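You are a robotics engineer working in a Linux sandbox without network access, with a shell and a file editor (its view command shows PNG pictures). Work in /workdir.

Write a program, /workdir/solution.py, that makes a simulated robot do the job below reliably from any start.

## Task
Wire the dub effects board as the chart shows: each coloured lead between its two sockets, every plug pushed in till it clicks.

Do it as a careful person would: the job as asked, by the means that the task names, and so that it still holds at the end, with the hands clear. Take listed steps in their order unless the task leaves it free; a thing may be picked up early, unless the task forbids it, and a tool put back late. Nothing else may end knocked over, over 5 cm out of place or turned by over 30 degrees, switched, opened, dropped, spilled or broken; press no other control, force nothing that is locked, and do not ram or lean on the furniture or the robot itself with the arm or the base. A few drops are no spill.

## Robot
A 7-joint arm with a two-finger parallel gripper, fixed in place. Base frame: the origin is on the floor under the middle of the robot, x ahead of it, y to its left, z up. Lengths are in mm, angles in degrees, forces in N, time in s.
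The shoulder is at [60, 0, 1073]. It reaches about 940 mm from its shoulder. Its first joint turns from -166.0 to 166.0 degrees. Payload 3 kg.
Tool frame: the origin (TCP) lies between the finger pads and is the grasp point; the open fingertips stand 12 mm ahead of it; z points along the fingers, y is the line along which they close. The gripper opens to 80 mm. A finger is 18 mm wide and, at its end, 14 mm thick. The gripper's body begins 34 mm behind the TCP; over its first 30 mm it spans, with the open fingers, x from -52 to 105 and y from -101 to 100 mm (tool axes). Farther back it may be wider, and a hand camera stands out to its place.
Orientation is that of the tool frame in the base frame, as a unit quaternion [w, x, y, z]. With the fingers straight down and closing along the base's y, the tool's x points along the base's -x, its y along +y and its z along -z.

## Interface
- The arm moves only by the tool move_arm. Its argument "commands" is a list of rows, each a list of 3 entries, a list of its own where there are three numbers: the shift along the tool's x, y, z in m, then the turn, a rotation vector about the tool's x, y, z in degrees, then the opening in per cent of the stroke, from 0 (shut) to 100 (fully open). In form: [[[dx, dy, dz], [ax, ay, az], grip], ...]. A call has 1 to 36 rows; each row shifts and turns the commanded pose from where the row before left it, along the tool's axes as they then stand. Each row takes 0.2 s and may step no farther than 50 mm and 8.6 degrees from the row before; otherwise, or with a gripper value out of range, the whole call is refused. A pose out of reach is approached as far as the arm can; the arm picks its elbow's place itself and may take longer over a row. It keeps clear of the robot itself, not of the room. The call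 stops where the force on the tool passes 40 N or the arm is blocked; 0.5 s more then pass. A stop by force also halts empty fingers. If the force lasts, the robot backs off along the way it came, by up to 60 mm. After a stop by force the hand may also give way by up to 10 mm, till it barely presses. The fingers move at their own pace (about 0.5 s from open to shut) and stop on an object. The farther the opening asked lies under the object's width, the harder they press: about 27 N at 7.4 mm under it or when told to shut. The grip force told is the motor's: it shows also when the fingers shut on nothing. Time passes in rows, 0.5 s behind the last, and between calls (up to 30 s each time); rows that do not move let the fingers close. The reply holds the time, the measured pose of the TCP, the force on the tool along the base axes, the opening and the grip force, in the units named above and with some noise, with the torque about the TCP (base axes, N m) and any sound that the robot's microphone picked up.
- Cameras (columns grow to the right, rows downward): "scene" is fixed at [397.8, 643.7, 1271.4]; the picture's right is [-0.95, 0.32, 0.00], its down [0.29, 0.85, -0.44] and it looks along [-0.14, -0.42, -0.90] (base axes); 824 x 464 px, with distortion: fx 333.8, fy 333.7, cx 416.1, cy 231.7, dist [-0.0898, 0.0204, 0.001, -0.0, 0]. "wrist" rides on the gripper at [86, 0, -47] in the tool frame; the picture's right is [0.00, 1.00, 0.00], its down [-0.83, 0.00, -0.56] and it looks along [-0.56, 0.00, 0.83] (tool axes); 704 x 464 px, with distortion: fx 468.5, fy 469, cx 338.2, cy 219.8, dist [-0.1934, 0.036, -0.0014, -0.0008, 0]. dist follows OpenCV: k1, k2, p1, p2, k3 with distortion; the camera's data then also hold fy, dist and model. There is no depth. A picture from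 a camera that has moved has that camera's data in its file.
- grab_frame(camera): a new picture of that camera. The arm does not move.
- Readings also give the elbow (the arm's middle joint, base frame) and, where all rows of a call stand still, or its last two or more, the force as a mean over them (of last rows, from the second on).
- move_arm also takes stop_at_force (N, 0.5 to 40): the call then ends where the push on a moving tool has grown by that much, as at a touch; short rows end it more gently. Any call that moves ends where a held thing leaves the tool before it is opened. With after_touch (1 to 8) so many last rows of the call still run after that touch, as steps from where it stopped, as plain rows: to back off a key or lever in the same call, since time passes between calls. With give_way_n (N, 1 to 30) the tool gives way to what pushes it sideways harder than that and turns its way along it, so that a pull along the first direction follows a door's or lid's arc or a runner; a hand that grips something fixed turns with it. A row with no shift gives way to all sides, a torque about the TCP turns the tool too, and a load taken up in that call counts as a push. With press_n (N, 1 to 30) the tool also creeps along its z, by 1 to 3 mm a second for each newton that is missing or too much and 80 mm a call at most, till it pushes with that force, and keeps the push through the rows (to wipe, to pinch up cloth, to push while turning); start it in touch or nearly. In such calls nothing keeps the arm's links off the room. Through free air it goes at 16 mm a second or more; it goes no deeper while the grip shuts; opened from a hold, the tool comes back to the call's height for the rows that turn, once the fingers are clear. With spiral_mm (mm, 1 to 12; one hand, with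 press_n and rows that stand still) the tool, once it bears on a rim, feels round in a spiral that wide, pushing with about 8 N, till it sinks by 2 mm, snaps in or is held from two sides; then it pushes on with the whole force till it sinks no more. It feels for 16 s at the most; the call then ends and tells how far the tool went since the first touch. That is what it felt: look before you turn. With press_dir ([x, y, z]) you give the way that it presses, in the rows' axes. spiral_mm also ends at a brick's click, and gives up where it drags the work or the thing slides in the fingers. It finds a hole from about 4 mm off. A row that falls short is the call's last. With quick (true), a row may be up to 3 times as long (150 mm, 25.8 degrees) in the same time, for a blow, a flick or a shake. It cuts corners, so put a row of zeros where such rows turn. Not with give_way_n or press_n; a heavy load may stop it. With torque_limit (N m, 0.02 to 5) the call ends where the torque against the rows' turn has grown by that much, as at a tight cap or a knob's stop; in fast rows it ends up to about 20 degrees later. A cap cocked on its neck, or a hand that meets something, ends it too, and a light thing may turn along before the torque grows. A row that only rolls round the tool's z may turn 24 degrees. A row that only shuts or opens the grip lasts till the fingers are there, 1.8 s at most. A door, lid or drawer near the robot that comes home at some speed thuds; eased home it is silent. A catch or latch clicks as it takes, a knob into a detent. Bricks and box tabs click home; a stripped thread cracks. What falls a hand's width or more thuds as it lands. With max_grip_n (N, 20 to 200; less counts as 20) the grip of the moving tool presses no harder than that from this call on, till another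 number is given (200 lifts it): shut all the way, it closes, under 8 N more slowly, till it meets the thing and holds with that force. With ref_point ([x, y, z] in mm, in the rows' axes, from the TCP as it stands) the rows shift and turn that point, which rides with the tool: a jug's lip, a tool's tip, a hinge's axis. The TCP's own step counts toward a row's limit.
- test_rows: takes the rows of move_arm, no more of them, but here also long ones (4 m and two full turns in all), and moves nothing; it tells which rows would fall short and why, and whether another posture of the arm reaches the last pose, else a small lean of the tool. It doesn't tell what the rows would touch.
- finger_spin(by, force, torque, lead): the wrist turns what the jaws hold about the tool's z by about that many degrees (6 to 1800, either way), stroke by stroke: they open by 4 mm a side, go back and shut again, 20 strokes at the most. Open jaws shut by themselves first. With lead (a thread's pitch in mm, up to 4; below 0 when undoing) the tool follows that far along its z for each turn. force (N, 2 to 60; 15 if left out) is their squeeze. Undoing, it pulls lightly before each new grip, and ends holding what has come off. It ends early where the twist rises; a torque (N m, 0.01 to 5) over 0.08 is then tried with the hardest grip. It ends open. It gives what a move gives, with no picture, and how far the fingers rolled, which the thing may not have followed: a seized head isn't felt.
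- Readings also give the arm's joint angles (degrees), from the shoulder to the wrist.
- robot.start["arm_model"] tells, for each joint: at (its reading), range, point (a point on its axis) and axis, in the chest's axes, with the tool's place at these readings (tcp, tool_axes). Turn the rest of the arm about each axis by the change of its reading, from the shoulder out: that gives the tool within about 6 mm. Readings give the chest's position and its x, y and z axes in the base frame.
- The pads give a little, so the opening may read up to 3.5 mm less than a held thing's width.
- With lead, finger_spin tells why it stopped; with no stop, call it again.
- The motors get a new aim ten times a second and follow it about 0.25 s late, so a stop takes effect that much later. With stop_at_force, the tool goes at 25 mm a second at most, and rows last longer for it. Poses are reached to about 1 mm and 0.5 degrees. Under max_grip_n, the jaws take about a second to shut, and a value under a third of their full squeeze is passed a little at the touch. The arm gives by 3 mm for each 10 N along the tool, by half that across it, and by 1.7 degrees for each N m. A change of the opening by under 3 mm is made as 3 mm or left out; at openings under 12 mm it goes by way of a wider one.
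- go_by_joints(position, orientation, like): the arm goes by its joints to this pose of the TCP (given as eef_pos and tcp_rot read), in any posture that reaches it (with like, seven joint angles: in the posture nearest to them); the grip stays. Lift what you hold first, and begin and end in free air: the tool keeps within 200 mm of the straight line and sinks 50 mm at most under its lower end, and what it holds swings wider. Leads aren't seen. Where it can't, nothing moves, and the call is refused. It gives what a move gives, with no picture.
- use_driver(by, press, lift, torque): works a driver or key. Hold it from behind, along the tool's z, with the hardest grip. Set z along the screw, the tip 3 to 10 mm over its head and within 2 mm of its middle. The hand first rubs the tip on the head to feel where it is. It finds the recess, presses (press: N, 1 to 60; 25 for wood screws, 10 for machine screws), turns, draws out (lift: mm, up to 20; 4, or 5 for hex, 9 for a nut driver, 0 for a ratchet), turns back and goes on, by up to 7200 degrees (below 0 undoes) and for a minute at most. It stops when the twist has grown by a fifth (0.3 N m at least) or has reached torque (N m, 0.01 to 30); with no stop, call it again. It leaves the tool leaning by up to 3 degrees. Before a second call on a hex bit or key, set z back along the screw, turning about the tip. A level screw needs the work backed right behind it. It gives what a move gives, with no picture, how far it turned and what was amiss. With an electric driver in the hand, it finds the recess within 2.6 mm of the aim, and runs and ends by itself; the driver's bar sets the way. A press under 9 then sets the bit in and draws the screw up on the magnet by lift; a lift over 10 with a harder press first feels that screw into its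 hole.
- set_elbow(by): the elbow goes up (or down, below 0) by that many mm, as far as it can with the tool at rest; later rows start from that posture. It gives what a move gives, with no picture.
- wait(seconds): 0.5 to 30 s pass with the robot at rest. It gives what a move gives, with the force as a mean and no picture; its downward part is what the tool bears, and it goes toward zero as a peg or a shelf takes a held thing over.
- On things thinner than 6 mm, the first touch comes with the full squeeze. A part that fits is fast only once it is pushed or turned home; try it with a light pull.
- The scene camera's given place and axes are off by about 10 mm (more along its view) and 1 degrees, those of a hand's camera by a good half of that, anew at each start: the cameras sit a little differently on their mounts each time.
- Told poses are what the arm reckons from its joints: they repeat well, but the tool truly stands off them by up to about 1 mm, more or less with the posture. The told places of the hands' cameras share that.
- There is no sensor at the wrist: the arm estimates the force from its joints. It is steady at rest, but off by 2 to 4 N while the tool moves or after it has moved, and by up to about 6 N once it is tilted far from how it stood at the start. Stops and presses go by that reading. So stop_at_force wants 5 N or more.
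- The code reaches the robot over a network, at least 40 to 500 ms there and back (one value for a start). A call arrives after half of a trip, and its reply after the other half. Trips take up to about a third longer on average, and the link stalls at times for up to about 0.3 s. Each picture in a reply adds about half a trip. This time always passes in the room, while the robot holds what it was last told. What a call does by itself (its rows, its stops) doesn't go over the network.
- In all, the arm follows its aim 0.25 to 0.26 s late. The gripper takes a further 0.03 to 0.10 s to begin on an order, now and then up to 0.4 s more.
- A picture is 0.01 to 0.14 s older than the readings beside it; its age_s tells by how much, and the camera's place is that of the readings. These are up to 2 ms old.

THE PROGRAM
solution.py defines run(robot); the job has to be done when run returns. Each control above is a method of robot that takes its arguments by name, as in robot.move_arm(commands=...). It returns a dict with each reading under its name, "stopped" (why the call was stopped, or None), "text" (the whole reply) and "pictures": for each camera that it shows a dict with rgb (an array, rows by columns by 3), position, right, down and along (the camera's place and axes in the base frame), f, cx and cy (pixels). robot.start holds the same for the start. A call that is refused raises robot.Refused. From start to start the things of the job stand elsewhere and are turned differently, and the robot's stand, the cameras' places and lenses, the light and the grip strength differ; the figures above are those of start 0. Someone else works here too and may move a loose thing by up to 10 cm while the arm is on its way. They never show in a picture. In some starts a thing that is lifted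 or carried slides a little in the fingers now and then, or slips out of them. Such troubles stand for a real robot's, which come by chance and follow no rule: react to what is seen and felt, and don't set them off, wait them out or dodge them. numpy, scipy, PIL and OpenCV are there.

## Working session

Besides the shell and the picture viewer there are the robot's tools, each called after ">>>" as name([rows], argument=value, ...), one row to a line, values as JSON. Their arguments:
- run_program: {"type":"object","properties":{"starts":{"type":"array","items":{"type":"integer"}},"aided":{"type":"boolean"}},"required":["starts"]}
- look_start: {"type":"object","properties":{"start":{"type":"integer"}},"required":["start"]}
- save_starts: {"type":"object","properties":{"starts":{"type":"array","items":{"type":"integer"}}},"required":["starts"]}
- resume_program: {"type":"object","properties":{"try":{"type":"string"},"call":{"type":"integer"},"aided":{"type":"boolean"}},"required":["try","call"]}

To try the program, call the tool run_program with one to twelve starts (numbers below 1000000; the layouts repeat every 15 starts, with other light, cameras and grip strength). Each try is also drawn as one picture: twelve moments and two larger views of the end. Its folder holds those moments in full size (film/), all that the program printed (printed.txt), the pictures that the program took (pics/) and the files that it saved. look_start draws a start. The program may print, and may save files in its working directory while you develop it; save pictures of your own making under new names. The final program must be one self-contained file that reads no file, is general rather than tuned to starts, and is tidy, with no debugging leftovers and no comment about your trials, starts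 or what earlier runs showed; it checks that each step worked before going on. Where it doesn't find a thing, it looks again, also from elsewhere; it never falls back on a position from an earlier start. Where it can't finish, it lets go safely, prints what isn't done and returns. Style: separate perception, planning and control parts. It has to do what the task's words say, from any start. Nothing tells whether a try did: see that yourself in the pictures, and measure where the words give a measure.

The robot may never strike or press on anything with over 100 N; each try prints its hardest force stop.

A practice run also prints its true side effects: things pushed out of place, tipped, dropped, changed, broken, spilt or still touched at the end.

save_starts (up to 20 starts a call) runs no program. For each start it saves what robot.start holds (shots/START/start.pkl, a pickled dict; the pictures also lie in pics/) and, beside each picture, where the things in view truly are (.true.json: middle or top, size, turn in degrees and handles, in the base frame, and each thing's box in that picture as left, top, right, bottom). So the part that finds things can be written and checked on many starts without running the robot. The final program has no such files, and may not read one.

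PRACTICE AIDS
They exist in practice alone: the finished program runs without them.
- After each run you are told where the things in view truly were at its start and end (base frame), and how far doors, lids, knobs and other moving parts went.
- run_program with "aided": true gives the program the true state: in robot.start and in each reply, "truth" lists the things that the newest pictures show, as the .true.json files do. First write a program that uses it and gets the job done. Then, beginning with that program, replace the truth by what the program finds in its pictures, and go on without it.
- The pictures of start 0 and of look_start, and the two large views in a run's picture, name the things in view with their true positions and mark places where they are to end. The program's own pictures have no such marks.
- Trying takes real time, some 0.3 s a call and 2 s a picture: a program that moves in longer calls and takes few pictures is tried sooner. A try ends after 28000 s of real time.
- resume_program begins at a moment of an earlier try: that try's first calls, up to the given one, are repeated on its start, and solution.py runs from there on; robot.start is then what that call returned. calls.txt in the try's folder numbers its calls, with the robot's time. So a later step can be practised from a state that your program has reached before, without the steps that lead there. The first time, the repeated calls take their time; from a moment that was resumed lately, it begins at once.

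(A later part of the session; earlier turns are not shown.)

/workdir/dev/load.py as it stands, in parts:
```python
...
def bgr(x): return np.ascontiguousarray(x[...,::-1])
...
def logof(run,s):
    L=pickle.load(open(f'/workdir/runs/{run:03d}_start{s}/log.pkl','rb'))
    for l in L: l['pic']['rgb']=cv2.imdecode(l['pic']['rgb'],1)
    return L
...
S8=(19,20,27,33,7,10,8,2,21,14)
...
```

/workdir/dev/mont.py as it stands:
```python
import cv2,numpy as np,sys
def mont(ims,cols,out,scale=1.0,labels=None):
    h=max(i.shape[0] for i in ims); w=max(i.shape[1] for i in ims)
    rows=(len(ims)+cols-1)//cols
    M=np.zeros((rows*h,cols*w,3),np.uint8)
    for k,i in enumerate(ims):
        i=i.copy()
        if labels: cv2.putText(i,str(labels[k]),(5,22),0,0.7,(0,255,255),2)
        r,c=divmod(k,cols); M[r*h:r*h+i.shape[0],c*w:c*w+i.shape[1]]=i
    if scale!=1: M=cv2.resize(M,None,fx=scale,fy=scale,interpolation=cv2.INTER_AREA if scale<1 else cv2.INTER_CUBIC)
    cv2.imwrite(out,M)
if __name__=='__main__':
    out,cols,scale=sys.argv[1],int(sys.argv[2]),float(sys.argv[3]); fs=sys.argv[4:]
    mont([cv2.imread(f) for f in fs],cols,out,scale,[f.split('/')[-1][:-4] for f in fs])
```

```bash
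cd /workdir && cat src/70_arm.py dev/rec.py dev/load.py dev/notes.sh
```

```text
# ------------------------------------------------------------------------------------ control

class Arm:
    """Moves the tool through poses, keeping track of the pose that it was last told to hold."""

    MOST_ROWS = 36

    def __init__(self, robot):
        self.robot = robot
        self.reading = robot.start
        self.aim = self.pose
        self.opening = min(100.0, self.gap / 0.8)
        self.mount = np.zeros(6)
        self.heard = []

    @property
    def pose(self):
        w, x, y, z = self.reading["tcp_rot"]
        return Pose(np.array(self.reading["eef_pos"], float), Rotation.from_quat([x, y, z, w]).as_matrix())

    @property
    def force(self):
        return np.array(self.reading["contact_force"], float)

    @property
    def gap(self):
        return float(self.reading["finger_gap"])

    def rows(self, poses, step, swing):
        """Rows that lead from the aim through the poses, each with the pose that it ends at."""
        rows, here = [], self.aim
        for goal in poses:
            spin = Rotation.from_matrix(here.axes.T @ goal.axes).as_rotvec()
            count = int(np.ceil(max(np.linalg.norm(goal.at - here.at) / step, np.degrees(np.linalg.norm(spin)) / swing, 1)))
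            shift, spin = (goal.at - here.at) / count, spin / count
            for _ in range(count):
                row = [(shift @ here.axes / 1000).tolist(), np.degrees(spin).tolist(), self.opening]
                here = Pose(here.at + shift, here.axes @ Rotation.from_rotvec(spin).as_matrix())
                rows.append((row, here))
        return rows

    def send(self, rows, **options):
        self.reading = self.robot.move_arm(commands=rows, **options)
        if self.reading.get("heard"):
            self.heard.append(str(self.reading["heard"]))
        return not self.reading["stopped"]

    def move(self, *poses, step=40.0, swing=8.0, **options):
        """Go through the poses; False if something stopped the tool or it fell short."""
        rows = self.rows(poses, step, swing)
        for first in range(0, len(rows), self.MOST_ROWS):
            part = rows[first:first + self.MOST_ROWS]
            ran = self.send([row for row, _ in part], **options)
            self.aim = part[-1][1]
            if not ran or np.linalg.norm(self.pose.at - self.aim.at) > 12:
                self.aim = self.pose
                return False
        return True

    def rest(self, rows=1, **options):
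        return self.send([[[0, 0, 0], [0, 0, 0], self.opening]] * rows, **options)

    def open_to(self, gap):
        self.opening = float(np.clip(gap / 0.8, 0, 100))
        self.rest()

    def look(self, camera="wrist"):
        picture = self.robot.grab_frame(camera=camera)["pictures"][camera]
        return View(picture, self.mount if camera == "wrist" else np.zeros(6))


import pickle
np.set_printoptions(precision=2, suppress=True, linewidth=200)
class Rec:
    """development recorder"""
    def __init__(s,robot): s.r=robot; s.start=robot.start; s.Refused=robot.Refused; s.log=[]; s.state={k:v for k,v in robot.start.items() if k!='pictures'}; s.tag=''; s.n=0; s.truth=robot.start.get('truth')
    def __getattr__(s,name):
        def call(**kw):
            r=getattr(s.r,name)(**kw); s.n+=1
            if 'eef_pos' in r: s.state={k:v for k,v in r.items() if k not in('pictures','truth','text')}
            if name=='grab_frame':
                s.truth=r.get('truth'); p=dict(r['pictures'][kw['camera']]); p['rgb']=cv2.imencode('.png',p['rgb'])[1]
                s.log.append(dict(tag=s.tag,call=s.n,cam=kw['camera'],pic=p,truth=r.get('truth'),state=s.state))
            return r
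        return call
    def save(s): pickle.dump(s.log,open('log.pkl','wb'))
import glob,pickle,json,sys
sys.path.insert(0,'/workdir/dev')
from mont import mont
for _f in sorted(glob.glob('/workdir/src/*.py')):
    exec(compile(open(_f).read(),_f,'exec'),globals())
np.set_printoptions(precision=2, suppress=True, linewidth=160)
def bgr(x): return np.ascontiguousarray(x[...,::-1])
def loadlog(run):
    L=pickle.load(open(glob.glob(f'/workdir/runs/{run:03d}_*/log.pkl')[0],'rb'))
    for l in L: l['pic']['rgb']=cv2.imdecode(l['pic']['rgb'],1)
    return L
def toolpose(l):
    w,x,y,z=l['state']['tcp_rot']; return Pose(np.array(l['state']['eef_pos']),Rotation.from_quat([x,y,z,w]).as_matrix())
def logof(run,s):
    L=pickle.load(open(f'/workdir/runs/{run:03d}_start{s}/log.pkl','rb'))
    for l in L: l['pic']['rgb']=cv2.imdecode(l['pic']['rgb'],1)
    return L
def flat_truth(truth,colour):
    """initial plugs: direction away from the lead's centre"""
    lead=[t for t in truth if t['name']==colour+' patch lead']
    out=[]
    for t in truth:
        if t['name']==colour+' plug' and lead:
            c=np.array(t['centre']); a=max((level(t['yaw']+k*90) for k in range(4)),key=lambda a:a@(c-np.array(lead[0]['centre'])))
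            out.append(Plug(c+39*a,a))
    return out
S8=(19,20,27,33,7,10,8,2,21,14)
def calof(run,s):
    t=open(f'/workdir/runs/{run:03d}_start{s}/notes.txt').readline()
    import re
    x=[float(k) for k in re.findall(r'-?\d+\.\d+(?:e-?\d+)?',t.replace('float64',''))]
    return Board(x[:3],x[3]),np.array(x[4:10])
def true_held(l):
    P=toolpose(l); ts=[t for t in l['truth'] if t['name'].endswith('plug')]
    if not ts: return None,None
    t=min(ts,key=lambda t:np.linalg.norm(np.array(t['centre'])-P.world([0,0,10]))); c=np.array(t['centre'])
    if np.linalg.norm(c-P.at)>40: return None,None
    x=unit(np.cross(P.axes[:,1],-UP)); a=x*sind(t['tilt'])-UP*cosd(t['tilt'])
    return Plug(c+39*a,a).seen_from(P),t['name'].split()[0]
def theta(h): return heading([h.axis[2],h.axis[0]])
def draw(im,v,p,col=(0,0,255),off=(0,0),k=1):
    for q in outline(v,p.tip[None],p.axis[None])[0][0]: cv2.circle(im,tuple(np.int32(np.round((q-off+0.5)*k-0.5))),1,col,-1)
#!/bin/bash
# notes.sh run start [grep pattern]
sed -e 's/array//g' -e 's/np.float64//g' -e 's/  */ /g' -e 's/\[ /[/g' -e 's/\. / /g' -e 's/\.,/,/g' -e 's/\.\]/]/g' /workdir/runs/$(printf %03d $1)_start$2/notes.txt | grep -E "${3:-.}" | cut -c1-170
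```

```bash
cd /workdir && cat dev/proto.py
```

```text
def viewpose(target,yaw,lean,dist):
    axes=tool_axes(yaw,lean)
    return Pose(target-axes@(CAMERA_AXES[:,2]*dist+CAMERA_AT),axes)
def yaw_of(p): return heading(np.cross(p.axes[:,1],-UP))
def lean_of(p): return float(np.degrees(np.arcsin(-p.axes[2,0])))
def rel(at,yaw): return wrap(yaw-heading(at-[60,0,0])-180-45)+45
def sweep(a,b):
    """poses from a to b turning the way the wrist allows"""
    ya,yb=yaw_of(a),yaw_of(b)
    d=rel(b.at,yb)-rel(a.at,ya)+wrap(heading(b.at-[60,0,0])-heading(a.at-[60,0,0]))
    n=int(abs(d)//60)+1
    return [Pose(a.at+(b.at-a.at)*k/n,tool_axes(ya+d*k/n,lean_of(a)+(lean_of(b)-lean_of(a))*k/n)) for k in range(1,n+1)]
def at_height(p,z): return Pose(np.array([p.at[0],p.at[1],max(z,p.at[2])]),p.axes)
class Proto:
    def __init__(s,robot):
        s.r=Rec(robot); s.arm=Arm(s.r); s.f=open('notes.txt','w')
    def note(s,*a):
        print(*a,file=s.f,flush=True)
    def say(s,tag):
        a=s.arm; s.note(f'[{s.r.n}] {tag}: t{a.reading["time"]} uvz',s.board.local(a.pose.at)+[0,0,s.board.at[2]],'F',a.force,'gap',a.gap,'q',np.round(a.reading['joint angles']),a.reading['stopped'] or '',a.reading.get('heard') or '')
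    def look(s,tag,cam='wrist'):
        s.r.tag=tag; return s.arm.look(cam)
    def travel(s,p,z=1000,**kw):
        a=at_height(s.arm.aim,z); b=at_height(p,z)
        return s.arm.move(a,*sweep(a,b),p,**kw)
    def survey(s):
        arm=s.arm; arm.opening=100.
        board,f=spot_board(View(s.r.start['pictures']['scene']),770); V=[]
        for k,(u,v,yaw,lean,dist) in enumerate([(0,20,0,-15,350),(0,40,0,-28,230),(-60,40,55,0,260),(0,40,0,14,260),(60,40,-55,0,260)]):
            p=viewpose(board.point(u,v),board.yaw-90+yaw,lean,dist); arm.move(p,p); V.append(s.look('board'))
            if k==0: board,f=spot_board(V[0],770,board)
        s.board,arm.mount,g=calibrate(V,board); s.note('board',list(s.board.at),s.board.yaw,list(arm.mount),g)
    def truth(s,colour):
        return [t for t in s.r.truth if t['name']==colour+' plug']
    def tell(s,colour):
        s.note('   truth',[(s.board.local(t['centre']).round(),t['tilt'],round(wrap(t['yaw']-s.board.yaw))) for t in s.truth(colour)])
    def held(s,colour,tag):
        s.look(tag); P=s.arm.pose
        t=min(s.truth(colour),key=lambda t:np.linalg.norm(np.array(t['centre'])-P.at))
        c=np.array(t['centre']); x=level(yaw_of(P)); a=x*sind(t['tilt'])-UP*cosd(t['tilt'])
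        h=Plug(c+39*a,a).seen_from(P); h.tip[1]=0
        s.note('   held',h.at(39),'theta',round(heading([h.axis[2],h.axis[0]])),'s at z5.7/x0',round(float((h.tip-[0,0,5.7])@h.axis),1))
        return h
    def first(s,colour,side):
        b=s.board; p=viewpose(b.point(side*350,0,-40),b.yaw-90-side*10,-12,390); s.travel(p); s.arm.rest()
        P=find_plugs([s.look('leads')],colour,b.table_z,lambda x:np.abs(b.local(x)[...,0])>198,flat=True)[:2]
        return max(P,key=lambda p:abs(b.local(p.middle)[0]))
    def glide(s,poses,speed=22):
        """smooth motion through poses"""
        arm=s.arm; fine=[p for _,p in arm.rows(poses,1.0,8/speed*0.9)]; n=len(fine); k=0.; out=[]; i=0
        while k<n:
            i+=1; v=min(speed,speed*i/6,np.sqrt(2*speed/6*(n-k))+0.3); k=min(n,k+v); out.append(fine[max(0,int(k)-1)])
        return arm.move(*out,step=45,swing=8.5)
    def second(s,colour,side,socket):
        b=s.board; V=[]; c=b.socket(socket)+side*200*b.axes[:,0]; c[2]=b.table_z
        for yaw,lean in((-40,-8),(40,-8)):
            p=viewpose(c,b.yaw-90+yaw,lean,350); s.travel(p,980); s.arm.rest(); V.append(s.look('free'))
        s.tell(colour)
        P=find_plugs(V,colour,b.table_z,lambda x:np.abs(b.local(x)[...,0])>180)
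        P=[fit_edges(V,p,lambda g:[])[0] for p in P[:1]]
        s.note('   found',[(b.local(p.at(39)).round(),round(90+np.degrees(np.arcsin(p.axis[2]))),round(wrap(heading(p.axis)-b.yaw)),round(p.score,2)) for p in P])
        return P[0]
    def pick(s,colour,plug):
        arm=s.arm; R=tool_axes(heading(plug.axis)); G=plug.at(51)+UP*3; G[2]=max(G[2],s.board.table_z+13.2)
        arm.opening=30/.8; s.travel(Pose(G+UP*110,R),980); arm.rest(); v=s.look('above'); s.tell(colour)
        z0,t0=plug.middle[2],plug.axis[2]
        plug,ag=fit_edges([v],polish_plug([v],colour,plug,0,flat=True),lambda g:[(g.middle[2]-z0)/0.7,(g.axis[2]-t0)/0.02])
        s.note('   again',s.board.local(plug.at(39)).round(1),round(ag,2))
        R=tool_axes(heading(plug.axis)); G=plug.at(51)+UP*3; G[2]=max(G[2],s.board.table_z+13.2)
        arm.move(Pose(G+UP*25,R)); s.look('near'); s.tell(colour)
        arm.move(Pose(G,R),step=6,stop_at_force=12); s.say('down'); s.look('around'); s.tell(colour); arm.open_to(0); s.say('grip')
        assert arm.gap>12,'missed'
        arm.move(Pose(G+UP*70,R),step=20)
        return s.held(colour,'picked')
    def pivot(s,colour,h,side,z=850):
        arm,b=s.arm,s.board; n=-side*b.axes[:,0]; S=float((h.tip-[0,0,5.7])@h.axis); Pt=h.at(S); th=heading([h.axis[2],h.axis[0]])
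        def pose(beta,phi,back=-0.5):
            R=tool_axes(heading(n),phi); ax=n*cosd(beta)-UP*sind(beta)
            return Pose(b.point(side*177,-35,-6)-n*(2.6+back)-ax*(S-3)-R@Pt,R)
        b0=90-th+25
        p=pose(b0,25,12); s.travel(p.shifted(UP*40),z,step=25); s.say('by wall'); s.look('bywall','scene'); arm.move(p,step=15)
        way=[pose(b0,25)]+[pose(be,ph) for be,ph in((32,25),(40,25),(50,20),(60,10),(65,0),(72,-10),(74,-20)) if 90-be+ph<th-3]
        arm.move(*way,step=3,swing=3); s.say('pivoted')
        arm.move(arm.aim.shifted(-n*10),step=5); arm.move(arm.aim.shifted(UP*30),step=15)
        assert arm.gap>12,'lost'
        return s.held(colour,'pivoted')
    def insert(s,colour,h,socket,yaw,z=860):
        arm,b=s.arm,s.board; th=heading([h.axis[2],h.axis[0]]); R=tool_axes(yaw,th)
        def at(height): return Pose(b.socket(socket)+UP*height-R@h.tip,R)
        s.travel(at(8),z,step=20); arm.rest(); s.say('over '+socket); h=s.held(colour,'over'); s.look('over','scene'); s.tell(colour)
        assert arm.gap>12,'lost'
        arm.heard=[]; th=heading([h.axis[2],h.axis[0]]); R=tool_axes(yaw,th); arm.move(at(4),step=5)
        ok=arm.move(at(-8),step=3,stop_at_force=10); s.say('entered')
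        if not ok:
            s.look('rim'); arm.rest(5,press_n=20,spiral_mm=5); arm.aim=arm.pose; s.say('spiral')
        if not arm.heard:
            z=at(-33).at[2]; arm.move(arm.aim.shifted(UP*(z-arm.aim.at[2])),step=4); s.say('pushed')
        for k in range(6):
            if arm.heard or arm.force[2]>30: break
            arm.move(arm.aim.shifted(-UP*2.5)); s.say('more')
        s.look('home'); arm.move(arm.aim.shifted(UP*0.3*max(0,arm.force[2]-3)))
        arm.open_to(24); s.look('seated')
        arm.move(arm.aim.shifted(UP*40),step=10); ok=arm.move(at_height(arm.aim,980),step=25,stop_at_force=6); s.say('left'); s.look('left','scene'); s.tell(colour)
        if not ok: s.look('hooked'); arm.move(at_height(arm.aim,980),step=10); s.say('left2')
        if abs(arm.reading['joint angles'][2])>35: arm.reading=s.r.set_elbow(by=150); s.say('elbow')
    def lay(s,colour,h,lies,side,socket):
        arm,b=s.arm,s.board; u,v=SOCKETS[socket]; R=tool_axes(b.yaw+90*(1+side)); down=Pose(b.point(u+side*190,v,340),R)
        if lies!=side:
            a=Pose(b.point(lies*220,-35,430),tool_axes(yaw_of(arm.aim))); c=Pose(b.point(side*220,-35,430),R)
            s.glide([a]+sweep(a,c)+[down])
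        else: s.glide([Pose(b.point(lies*220,-35,200),R),down.shifted(UP*20)])
        arm.rest(3); s.say('hanging'); s.look('high','scene'); s.tell(colour)
        s.glide([down.shifted(-UP*40),Pose(b.point(u,v,130),R)],15); s.look('laid','scene'); s.tell(colour)
    def lead(s,colour,lies,side,A,B):
        b=s.board; s.note('==',colour)
        try:
            h=s.pick(colour,s.first(colour,lies))
            h=s.pivot(colour,h,lies); inward=b.yaw+90*(1+side); s.lay(colour,h,lies,side,A)
            s.insert(colour,h,A,inward)
            h=s.pick(colour,s.second(colour,side,A)); h=s.pivot(colour,h,side)
            s.insert(colour,h,B,inward,z=920)
        except (AssertionError,IndexError,ValueError) as e:
            s.note('FAILED',repr(e)); print(colour,'failed',repr(e),s.r.n); s.arm.open_to(30); s.arm.move(at_height(s.arm.aim,1000))
def run(robot):
    p=Proto(robot)
    try:
        p.survey()
        p.lead('red',-1,-1,'SAMPLER OUT','FILTER IN')
        p.lead('blue',1,1,'ECHO IN','SEND')
        p.lead('white',-1,1,'ECHO OUT','RETURN')
        p.lead('green',-1,-1,'CH 2','SIREN OUT')
        p.lead('yellow',1,-1,'CH 1','FILTER OUT')
        for yaw in (-30,30):
            p.travel(viewpose(p.board.point(0,40),p.board.yaw-90+yaw,0,380)); p.look('end')
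    finally: p.r.save()
```

View /workdir/runs/010_start7/film.png

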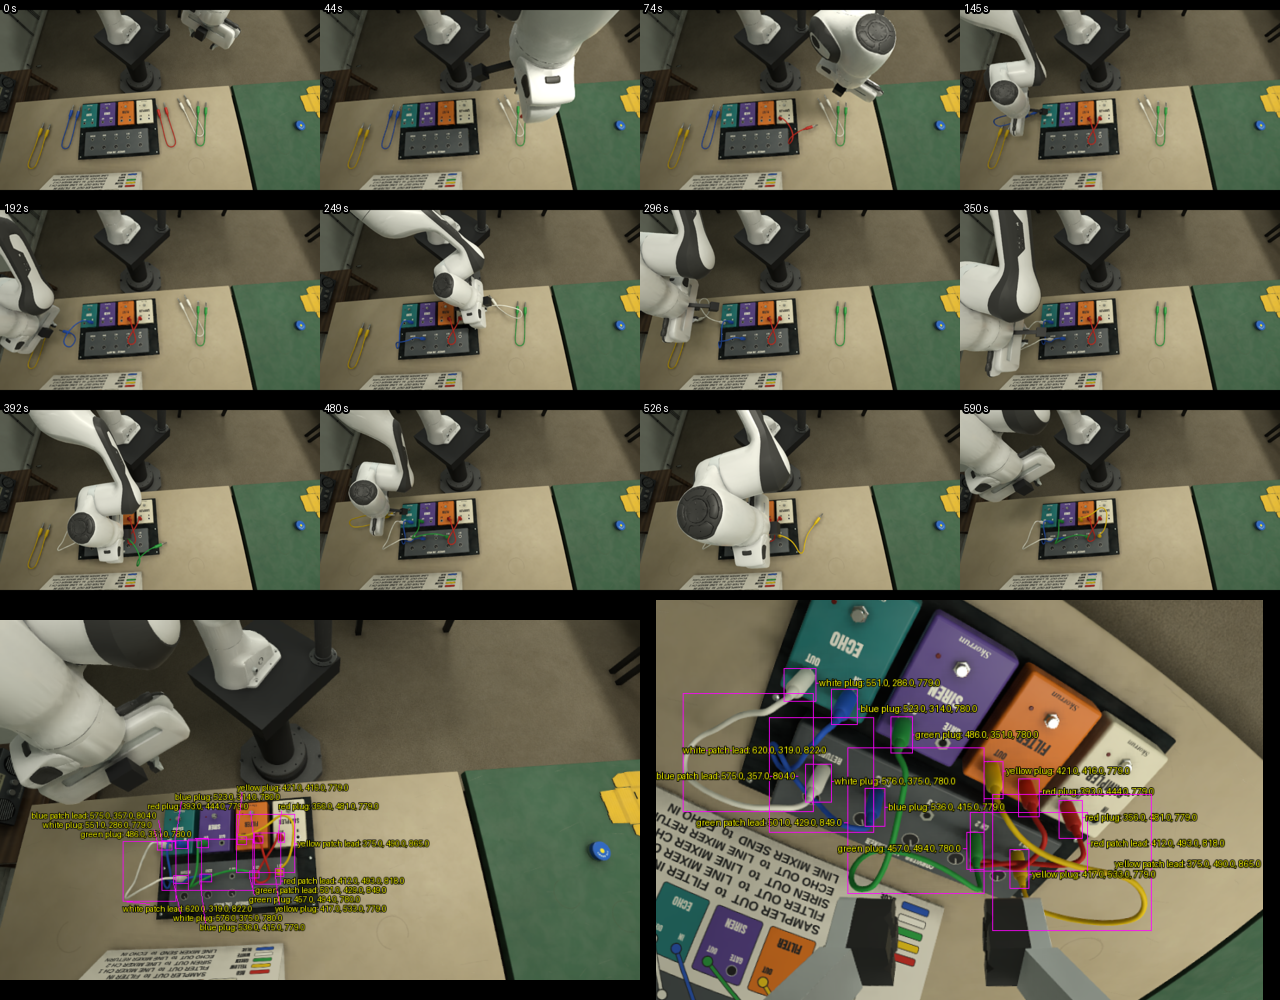

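```bash
cd /workdir && cat tmp/t12.py tmp/t13.py tmp/t9.py dev/mont.py; dev/notes.sh 10 7 | head -70
```

```text
exec(open('/workdir/dev/load.py').read())
import time
def cases(runs):
    for run,s in runs:
        L=logof(run,s); b,m=calof(run,s)
        for l in L:
            if l['cam']=='wrist' and l['tag'] in('picked','pivoted','over') and l['state']['finger_gap']>10:
                T,c=true_held(l)
                if T is not None: yield run,s,l,T,c,View(l['pic'],m),toolpose(l)
if __name__=='__main__':
    ims=[];lab=[];E=[]
    for run,s,l,T,c,v,P in cases([(9,0),(10,0),(10,7),(10,27),(10,19)]):
        h=held_plug(v,P,c); e=h.tip-T.tip; E.append(np.r_[s,theta(T)>45,e,theta(h)-theta(T),h.score])
        if np.linalg.norm(e)>3.3 or abs(theta(h)-theta(T))>4:
            print(run,s,l['call'],l['tag'],c,f'sc{h.score:.2f} th {theta(T):.0f} {theta(h):.1f} dc',h.at(39)-T.at(39),'dtip',e)
            im=cv2.resize(bgr(v.rgb)[104:464,270:450],None,fx=1.3,fy=1.3,interpolation=cv2.INTER_CUBIC); im=np.uint8(255*(im/255)**0.7); draw(im,v,h.carried_by(P),off=(270,104),k=1.3); ims.append(im); lab.append(f"{s} {l['call']}")
    E=np.array(E); print(len(E))
    for s in np.unique(E[:,0]):
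        for k in (0,1):
            x=E[(E[:,0]==s)&(E[:,1]==k),2:]; print(s,k,len(x),np.median(x,0),1.48*np.median(abs(x-np.median(x,0)),0))
    if ims: mont(ims[:24],8,'tmp/a.png',1,lab)
exec(open('/workdir/tmp/t12.py').read().split("if __name__")[0])
C=list(cases([(9,0),(10,0),(10,7),(10,27),(10,19)]))
front=np.r_[SIDES[:, 0], SIDES[:, 0], np.zeros(11)] < 40
for g in (0.5,1,1.6,2.2):
    R={}
    for run,s,l,T,c,v,P in C:
        if l['tag']=='over' : continue
        x=(v.rgb.astype(np.float32)/255)**g
        v.smooth=cv2.GaussianBlur(x,(0,0),0.7)*16/g/ (0.4**(g-0.5))
        p=T.carried_by(P)
        # align laterally, then measure the width errors
        found,n,clear=edges_near(v,p,1.3); px,o=(a[0] for a in outline(v,p.tip[None],p.axis[None])); d=np.sum((found-px)*n,1); sc=np.linalg.norm(o,axis=1)
        w=(d[:16]+d[16:32])/2/sc[:16]
        k=(s,'white' if c=='white' else 'col')
        R.setdefault(k,[]).append([np.median(w[:3]),np.median(w[11:16])])
    print(g,' '.join(f"{k}: {np.median(x,0)}±{1.48*np.median(abs(np.array(x)-np.median(x,0)),0)}" for k,x in R.items() if k[1]=='col'))
    print('    ',' '.join(f"{k}: {np.median(x,0)}" for k,x in R.items() if k[1]!='col'))
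exec(open('/workdir/dev/load.py').read())
import time
cal=pickle.load(open('tmp/cal8.pkl','rb'))
for s in S8:
    L=[l for l in logof(8,s) if l['tag']=='leads']; at,yaw,m=cal[s]; b=Board(at,yaw)
    V=[View(l['pic'],m) for l in L]
    for c in COLOURS:
        k=(0,1) if c in('blue','yellow') else (2,3,4)
        T=max((flat_truth(L[i]['truth'],c) for i in k),key=len)
        o=f'{s} {c:6s}'
        for flat,vs in((True,[V[k[0]]]),(False,[V[i] for i in k])):
            t=time.time(); P=find_plugs(vs,c,b.table_z,flat=flat); t=time.time()-t
            o+=f' | {t:.1f}s'
            for p in P:
                q=min(T,key=lambda q:np.linalg.norm(q.middle-p.middle)); e=p.middle-q.middle
                o+=f' [{p.score:.2f} e{np.linalg.norm(e):.1f} z{e[2]:.1f} a{angle_between(p.axis,q.axis):.0f}]'
        print(o)
import cv2,numpy as np,sys
def mont(ims,cols,out,scale=1.0,labels=None):
    h=max(i.shape[0] for i in ims); w=max(i.shape[1] for i in ims)
    rows=(len(ims)+cols-1)//cols
    M=np.zeros((rows*h,cols*w,3),np.uint8)
    for k,i in enumerate(ims):
        i=i.copy()
        if labels: cv2.putText(i,str(labels[k]),(5,22),0,0.7,(0,255,255),2)
        r,c=divmod(k,cols); M[r*h:r*h+i.shape[0],c*w:c*w+i.shape[1]]=i
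    if scale!=1: M=cv2.resize(M,None,fx=scale,fy=scale,interpolation=cv2.INTER_AREA if scale<1 else cv2.INTER_CUBIC)
    cv2.imwrite(out,M)
if __name__=='__main__':
    out,cols,scale=sys.argv[1],int(sys.argv[2]),float(sys.argv[3]); fs=sys.argv[4:]
    mont([cv2.imread(f) for f in fs],cols,out,scale,[f.split('/')[-1][:-4] for f in fs])
board [(440.1269257217223), (397.19972691549964), (770.2175795354905)] 314.9614168342086 [(3.153586464912122), (4.138609335291416), (-11.334664527740074), (0.001409518854
== red
 truth [(([-245, -48, -33]), 90, 11), (([-206, -41, -33]), 90, 11)]
 again [-244.8 -47 -33 ] 0.66
 truth [(([-245, -48, -33]), 90, 11), (([-206, -41, -33]), 90, 11)]
[19] down: t24.2 uvz [-246.42 -34.62 743.9 ] F [-0.9 0.5 0.3] gap 30.0 q [73 38 -1 118 2 24 15] 
 truth [(([-245, -48, -33]), 90, 11), (([-206, -41, -33]), 90, 11)]
[21] grip: t25.2 uvz [-246.35 -34.69 743.9 ] F [-0.3 0.2 0 ] gap 13.8 q [73 38 -1 118 2 24 16] 
 held [13.12 -0 5.15] theta 90 s at z5.7/x0 52.1
[24] by wall: t30.2 uvz [-234.12 -34.47 829.1 ] F [0.5 -0.6 0.8] gap 13.8 q [26 33 40 128 12 19 -85] 
[27] pivoted: t37.9 uvz [-196.29 -34.09 816.9 ] F [-3.4 2.7 -0.3] gap 13.8 q [68 29 2 118 -27 46 -44] 
 held [-6.32 0.21 21.86] theta 3 s at z5.7/x0 54.8
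[32] hanging: t45.2 uvz [-308.39 -0.16 1130.2 ] F [-0.6 0.1 -0.6] gap 13.8 q [62 14 15 91 -4 75 -57] 
 truth [(([-315, -0, 338]), 3, 75), (([-377, 31, 102]), 3, -141)]
 truth [(([-123, -0, 108]), 7, 75), (([-266, 46, -17]), 56, 106)]
[37] over SAMPLER OUT: t53.5 uvz [-110.19 0.33 838.9 ] F [0.6 0.3 0.7] gap 13.8 q [51 24 6 125 0 31 -79] 
 held [-5.43 -0.02 22.17] theta 8 s at z5.7/x0 54.6
 truth [(([-117, 0, 47]), 5, 75), (([-260, 43, -31]), 81, 91)]
[41] entered: t55.8 uvz [-109.27 0.12 822.1 ] F [0.4 0.6 1.4] gap 13.8 q [46 26 10 125 6 28 -86] 
[42] pushed: t57.8 uvz [-109.69 0.54 802 ] F [-4.4 -2.5 12.1] gap 13.8 q [46 29 10 125 6 26 -86] 
[43] more: t58.6 uvz [-109.55 0.54 799.9 ] F [-2.3 -4.2 12.6] gap 13.8 q [46 29 10 124 6 26 -86] snap
[49] left: t68.9 uvz [-109.34 -0.23 980.7 ] F [0.1 -0.5 -0.7] gap 24.0 q [43 8 13 123 8 48 -84] 
 truth [(([-119, -0, 9]), 0, 75), (([-260, 45, -31]), 81, 85)]
 truth [(([-119, -0, 9]), 0, 75), (([-260, 45, -31]), 81, 85)]
 found [(([-259, 45, -32]), 85, -163, 1.0)]
 truth [(([-119, -0, 9]), 0, 75), (([-260, 45, -31]), 81, 85)]
 again [-259.3 45.6 -32 ] 0.62
 truth [(([-119, -0, 9]), 0, 75), (([-260, 45, -31]), 81, 85)]
[62] down: t87.4 uvz [-246.41 48.18 743.1 ] F [0.2 -0.4 0.5] gap 30.0 q [69 47 -1 100 0 33 100] 
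 truth [(([-119, -0, 9]), 0, 75), (([-260, 45, -31]), 81, 85)]
[64] grip: t88.4 uvz [-246.34 48.25 743.3 ] F [0.1 -0.3 0.5] gap 13.5 q [69 47 -1 100 0 33 100] 
 held [14.56 -0.01 3.9 ] theta 81 s at z5.7/x0 53.1
[67] by wall: t96.0 uvz [-231.64 -34.68 833.8 ] F [0.9 0.6 1 ] gap 13.5 q [8 45 55 128 -28 22 -57] 
[70] pivoted: t103.0 uvz [-197.63 -35.15 816.1 ] F [-6.2 5 1.4] gap 14.0 q [40 34 32 116 -46 53 -32] 
 held [-3.3 -0.14 18.07] theta 3 s at z5.7/x0 51.2
[75] over FILTER IN: t109.8 uvz [-60.69 0.93 835.7 ] F [0.7 0 0.7] gap 14.0 q [17 28 33 125 -23 33 -68] 
 held [-3.48 0.08 17.88] theta 4 s at z5.7/x0 50.9
 truth [(([-119, -0, 9]), 0, 75), (([-65, 1, 48]), 1, -165)]
[79] entered: t112.2 uvz [-60.05 0.86 825.3 ] F [-0.6 -0.5 2.3] gap 14.0 q [17 30 33 125 -24 31 -68] stopped in row 4: the force on the tool changed by as much as was ask
[81] spiral: t116.6 uvz [-61.89 0.15 796.3 ] F [-1.1 -1.4 3.1] gap 14.0 q [20 33 30 124 -26 29 -66] stopped in row 5: it sank and bears again, or is held from two sides; 
[87] left: t126.2 uvz [-62.1 0.08 979.4 ] F [0.5 -0.8 -0.4] gap 24.0 q [7 10 46 124 -5 49 -80] 
 truth [(([-119, -0, 9]), 0, 75), (([-66, -0, 9]), 1, -165)]
[89] elbow: t127.1 uvz [-62.24 0.22 979.3 ] F [0.5 -0.7 -0.3] gap 24.0 q [7 10 46 124 -5 49 -80] 
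== blue
 truth [(([214, -64, -33]), 90, -12), (([253, -72, -33]), 90, -12)]
 again [253.8 -72.7 -32.8] 0.88
 truth [(([214, -64, -33]), 90, -12), (([253, -72, -33]), 90, -12)]
[98] down: t138.4 uvz [256.56 -60.66 743.5 ] F [0.3 0.1 0.5] gap 30.0 q [1 37 14 124 -24 22 2] 
 truth [(([214, -64, -33]), 90, -12), (([253, -72, -33]), 90, -12)]
[100] grip: t139.5 uvz [256.56 -60.66 743.5 ] F [0.4 0.1 0.5] gap 13.8 q [1 37 14 124 -24 22 2] 
 held [12.09 -0 5.43] theta 90 s at z5.7/x0 51.1
[103] by wall: t144.5 uvz [232.93 -34.93 829.2 ] F [-0.9 -0.6 0.8] gap 13.8 q [40 25 -16 128 -42 26 108] 
[106] pivoted: t152.2 uvz [197.15 -35.1 817.9 ] F [5.8 -6.7 0.9] gap 14.0 q [4 28 18 122 14 40 54] 
 held [-4.4 0.05 18.94] theta 5 s at z5.7/x0 51.8
[111] hanging: t159.7 uvz [307.86 0.05 1130 ] F [0.5 -0.7 -1.4] gap 14.0 q [7 12 11 95 -2 74 63] 
 truth [(([371, 28, 106]), 5, 150), (([312, 1, 342]), 5, -106)]
 truth [(([278, 30, -22]), 66, -111), (([122, -0, 112]), 5, -106)]
[116] over ECHO IN: t168.0 uvz [111.35 -0.44 835.8 ] F [0.6 -0.5 1.4] gap 14.0 q [24 24 10 126 -18 31 94] 
 held [-4.55 -0.06 18.25] theta 5 s at z5.7/x0 51.1
 truth [(([275, 29, -31]), 81, -96), (([117, -0, 48]), 0, -106)]
[120] entered: t170.4 uvz [111.77 -0.01 819 ] F [-0.2 0.3 0.7] gap 14.0 q [25 26 10 125 -19 30 95] 
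[121] pushed: t172.3 uvz [111.84 0.2 798.2 ] F [-1.3 0 9.3] gap 14.0 q [25 29 10 124 -21 27 97] snap
[127] left: t182.2 uvz [110.93 -0.72 979.9 ] F [0.2 -0.7 -0.9] gap 24.0 q [21 8 15 123 -9 49 87] 
 truth [(([276, 30, -31]), 81, -91), (([118, 1, 10]), 1, -106)]
 truth [(([276, 30, -31]), 81, -91), (([118, 1, 10]), 1, -106)]
 found [(([275, 29, -31]), 107, -30, 0.93)]
 truth [(([276, 30, -31]), 81, -91), (([118, 1, 10]), 1, -106)]
 again [276 29.6 -31.7] 0.57
 truth [(([276, 30, -31]), 81, -91), (([118, 1, 10]), 1, -106)]
[140] down: t196.1 uvz [264.27 33.53 743.2 ] F [0 1.1 0.5] gap 30.0 q [6 47 16 104 -21 32 -80] 
```

```bash
cd /workdir && time python3 tmp/t12.py
```

```text
9 0 30 pivoted red sc1.05 th 4 13.4 dc [-3.47  0.91  2.83] dtip [2.82 0.51 1.86]
9 0 263 picked green sc0.99 th 66 51.3 dc [-3.92  0.86 -0.9 ] dtip [-9.12  1.02  7.64]
9 0 348 over yellow sc1.45 th 3 3.4 dc [-3.15  0.73  2.61] dtip [-2.59  0.99  2.58]
10 0 65 picked red sc1.18 th 94 89.6 dc [-2.42 -0.29  1.66] dtip [-2.33  0.29  4.66]
10 0 181 over white sc0.86 th 3 -3.0 dc [ 10.25  -0.25 -10.11] dtip [  6.44  -0.54 -10.13]
10 0 337 pivoted yellow sc1.45 th 7 9.2 dc [-3.65  0.41  2.93] dtip [-2.11  0.07  2.72]
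10 0 374 picked yellow sc1.17 th 81 85.5 dc [ 0.35 -1.06 -0.07] dtip [ 0.69 -1.91 -3.06]
10 7 30 pivoted red sc1.16 th 3 4.6 dc [-3.05  0.13  3.19] dtip [-1.8   0.37  3.11]
10 7 66 picked red sc0.98 th 81 87.2 dc [-0.02 -0.   -0.49] dtip [ 0.37  0.61 -4.41]
10 7 73 pivoted red sc1.29 th 3 14.1 dc [-3.26  0.13  2.8 ] dtip [4.25 0.3  1.68]
10 7 109 pivoted blue sc1.27 th 5 6.3 dc [-4.29  0.63  2.93] dtip [-3.45  0.7   2.84]
10 7 117 over blue sc1.40 th 5 6.3 dc [-3.54 -0.32  3.41] dtip [-2.6  -0.3   3.32]
10 7 151 pivoted blue sc1.41 th 5 6.4 dc [-4.16  0.44  2.98] dtip [-3.14  0.39  2.88]
10 7 194 over white sc0.91 th 8 2.9 dc [ 1.51  0.54 -2.68] dtip [-2.03 -0.46 -2.35]
10 7 232 over white sc0.66 th 1 107.7 dc [  6.36  -0.12 -20.3 ] dtip [ 43.02   0.26 -71.16]
10 7 258 picked green sc1.12 th 90 96.1 dc [-2.97 -0.38  2.05] dtip [-3.19 -0.34 -2.37]
10 7 265 pivoted green sc1.25 th 4 21.1 dc [-3.71 -0.47  3.82] dtip [ 7.58 -0.24  1.3 ]
10 7 273 over green sc1.27 th 9 11.5 dc [-4.31 -0.44  3.75] dtip [-2.67 -0.33  3.45]
10 7 308 pivoted green sc1.29 th 5 18.7 dc [-3.5  -0.13  3.21] dtip [5.57 0.1  1.29]
10 7 336 picked yellow sc1.36 th 90 86.8 dc [-1.9  -0.37  0.52] dtip [-1.96 -0.55  2.61]
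10 7 343 pivoted yellow sc1.24 th 6 7.6 dc [-4.79  0.06  4.4 ] dtip [-3.62  0.3   4.26]
10 7 352 over yellow sc0.72 th 6 41.2 dc [ 2.58 -0.13 -7.6 ] dtip [ 24.24  -0.55 -17.04]
10 7 381 picked yellow sc1.16 th 88 92.7 dc [-3.87 -0.76  3.01] dtip [-3.88 -0.42 -0.41]
10 7 388 pivoted yellow sc1.29 th 3 18.5 dc [-4.26 -0.05  3.71] dtip [6.01 0.3  1.74]
10 27 23 picked red sc1.23 th 91 96.1 dc [-3.1   0.55  2.18] dtip [-3.31  0.49 -1.35]
10 27 30 pivoted red sc1.28 th 8 22.0 dc [-4.18 -0.39  2.77] dtip [ 5.23 -0.46  0.28]
10 27 188 pivoted white sc1.04 th 2 -1.8 dc [-3.71 -0.43  3.31] dtip [-6.09 -0.61  3.31]
10 27 197 over white sc0.76 th 2 -22.7 dc [ 1.13  0.21 -0.58] dtip [-15.2    0.49  -3.57]
10 27 236 over white sc0.68 th 3 99.6 dc [ 4.88  0.33 -4.09] dtip [ 41.52  -0.55 -49.59]
10 27 270 pivoted green sc1.30 th 8 -0.2 dc [-1.09 -0.28  0.24] dtip [-6.69 -0.04  0.63]
10 27 305 picked green sc1.27 th 73 77.0 dc [ 0.06 -0.21 -0.81] dtip [ 0.77 -0.11 -3.44]
10 27 312 pivoted green sc1.27 th 6 19.7 dc [-3.32  0.13  1.36] dtip [ 5.72  0.32 -0.7 ]
10 27 315 over green sc1.26 th 6 -4.7 dc [-1.31 -0.28  1.04] dtip [-8.67  0.05  1.12]
10 27 355 over yellow sc0.96 th 11 26.8 dc [ 3.5   0.18 -3.47] dtip [13.72  1.21 -6.98]
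10 19 244 picked green sc1.02 th 86 93.5 dc [-0.47 -0.1   0.32] dtip [-0.44 -0.02 -4.81]
10 19 254 over green sc1.38 th 3 4.2 dc [-3.92  0.15  2.99] dtip [-2.89  0.11  2.93]
10 19 287 pivoted yellow sc1.34 th 4 5.6 dc [-3.5  -0.52  2.42] dtip [-2.36 -0.62  2.33]
10 19 326 picked yellow sc1.04 th 81 90.3 dc [ 0.77  0.49 -0.15] dtip [ 1.25  0.92 -6.54]
10 19 333 pivoted yellow sc1.26 th 6 -4.2 dc [-0.81  0.12  1.27] dtip [-7.84  0.32  1.39]
136
0.0 0 32 [-1.17  0.16  0.92  1.05  1.27] [0.81 0.53 0.99 0.55 0.18]
0.0 1 20 [-0.67 -0.17  0.8  -1.42  1.31] [0.92 0.5  0.65 0.62 0.1 ]
7.0 0 20 [-1.64  0.18  1.84  1.63  1.28] [2.05 0.41 1.52 1.52 0.18]
7.0 1 10 [-1.19 -0.25  0.02  2.56  1.3 ] [1.49 0.39 2.1  5.3  0.09]
19.0 0 16 [-1.34  0.31  1.54  1.11  1.29] [1.02 0.49 0.52 0.56 0.12]
19.0 1 8 [ 0.2   0.1  -0.88  0.72  1.18] [0.76 0.44 1.67 2.97 0.19]
27.0 0 20 [-1.4   0.16  0.61  1.4   1.29] [1.93 0.4  0.9  1.19 0.16]
27.0 1 10 [-0.87  0.09 -0.78 -0.3   1.29] [1.22 0.44 1.4  3.3  0.12]
real	1m9.379s
user	1m8.496s
sys	0m1.315s
```

View /workdir/tmp/a.png

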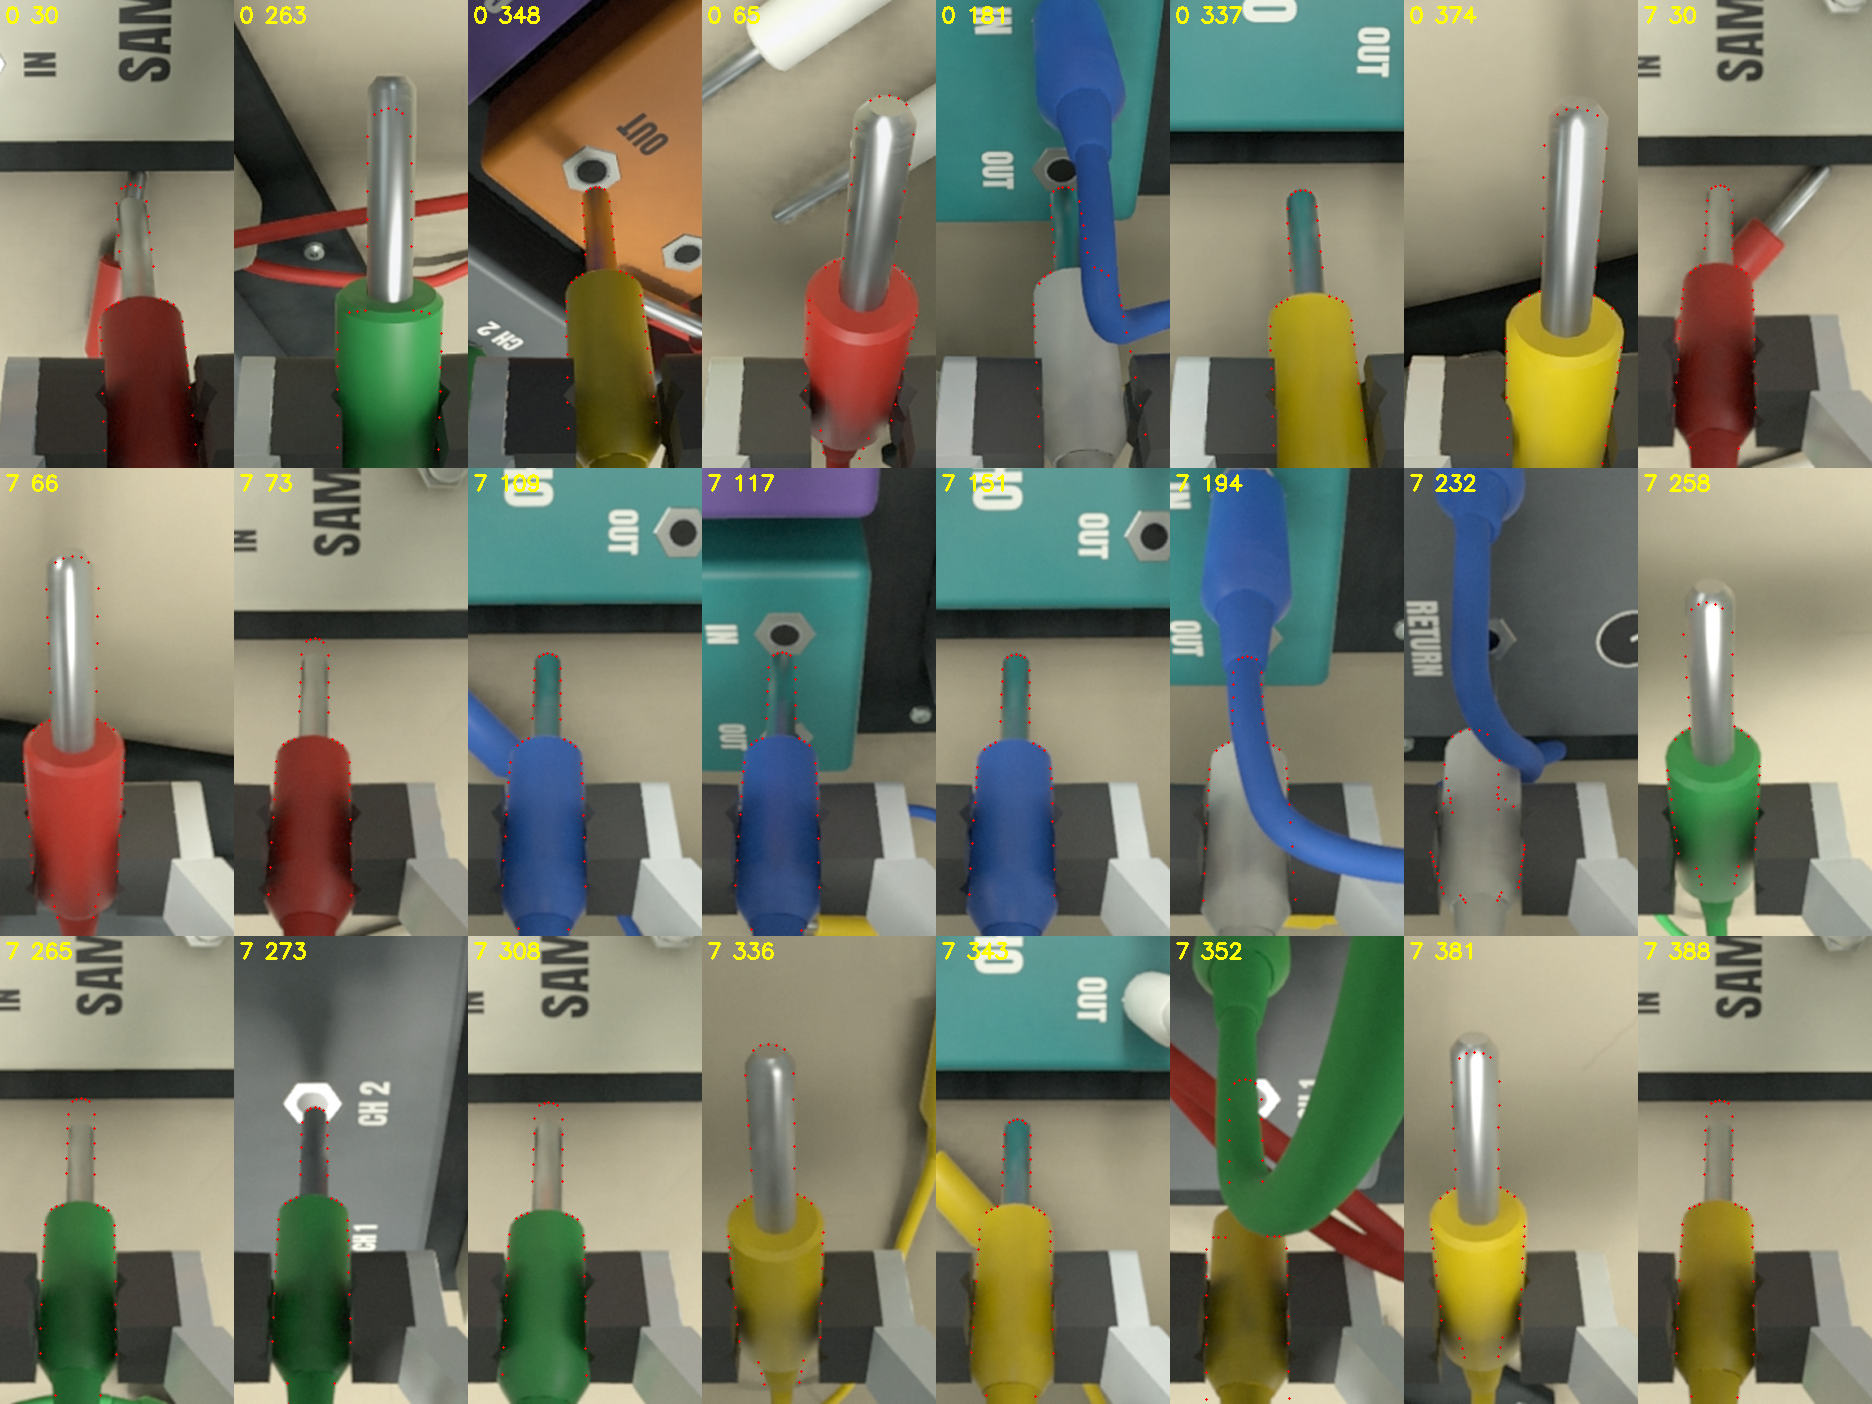

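```bash
cd /workdir && cat > tmp/t14.py <<'EOF'
exec(open('/workdir/dev/load.py').read())
ims=[]
for s in S8[:4]:
    L=[l for l in logof(8,s) if l['tag']=='chart']; print(s,len(L))
    ims+= [bgr(l['pic']['rgb']) for l in L[:1]]
mont(ims,2,'tmp/a.png',1.2)
EOF
python3 tmp/t14.py; cat dev/e5.py
```

```text
19 1
20 1
27 1
33 1
def viewpose(target,yaw,lean,dist):
    axes=tool_axes(yaw,lean)
    return Pose(target-axes@(CAMERA_AXES[:,2]*dist+CAMERA_AT),axes)
def run(robot):
    robot=Rec(robot); arm=Arm(robot); arm.opening=100.
    board,f=spot_board(View(robot.start['pictures']['scene']),770)
    inward=board.yaw-90
    def shot(tag,u,v,yaw,lean,dist,h=0):
        p=viewpose(board.point(u,v,h),inward+yaw,lean,dist)
        ok=arm.move(p,p); robot.tag=tag
        print(tag,ok,arm.pose.at-p.at,np.degrees(Rotation.from_matrix(arm.pose.axes.T@p.axes).as_rotvec()),arm.reading['joint angles'])
        return arm.look()
    v=shot('board',0,20,0,-15,350)
    board,f=spot_board(v,770,board); print(board.at,board.yaw,f); inward=board.yaw-90
    shot('board',0,40,0,-28,230)
    shot('board',-60,40,55,0,260)
    shot('board',0,40,0,14,260)
    shot('board',60,40,-55,0,260)
    shot('leads',340,0,-10,-12,380,-40)
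    shot('leads',300,0,-40,0,300,-40)
    shot('chart',0,330,0,32,420,80)
    shot('leads',-350,0,10,-12,400,-40)
    shot('leads',-300,0,40,0,300,-40)
    shot('leads',-430,0,10,0,300,-40)
    robot.save()
```

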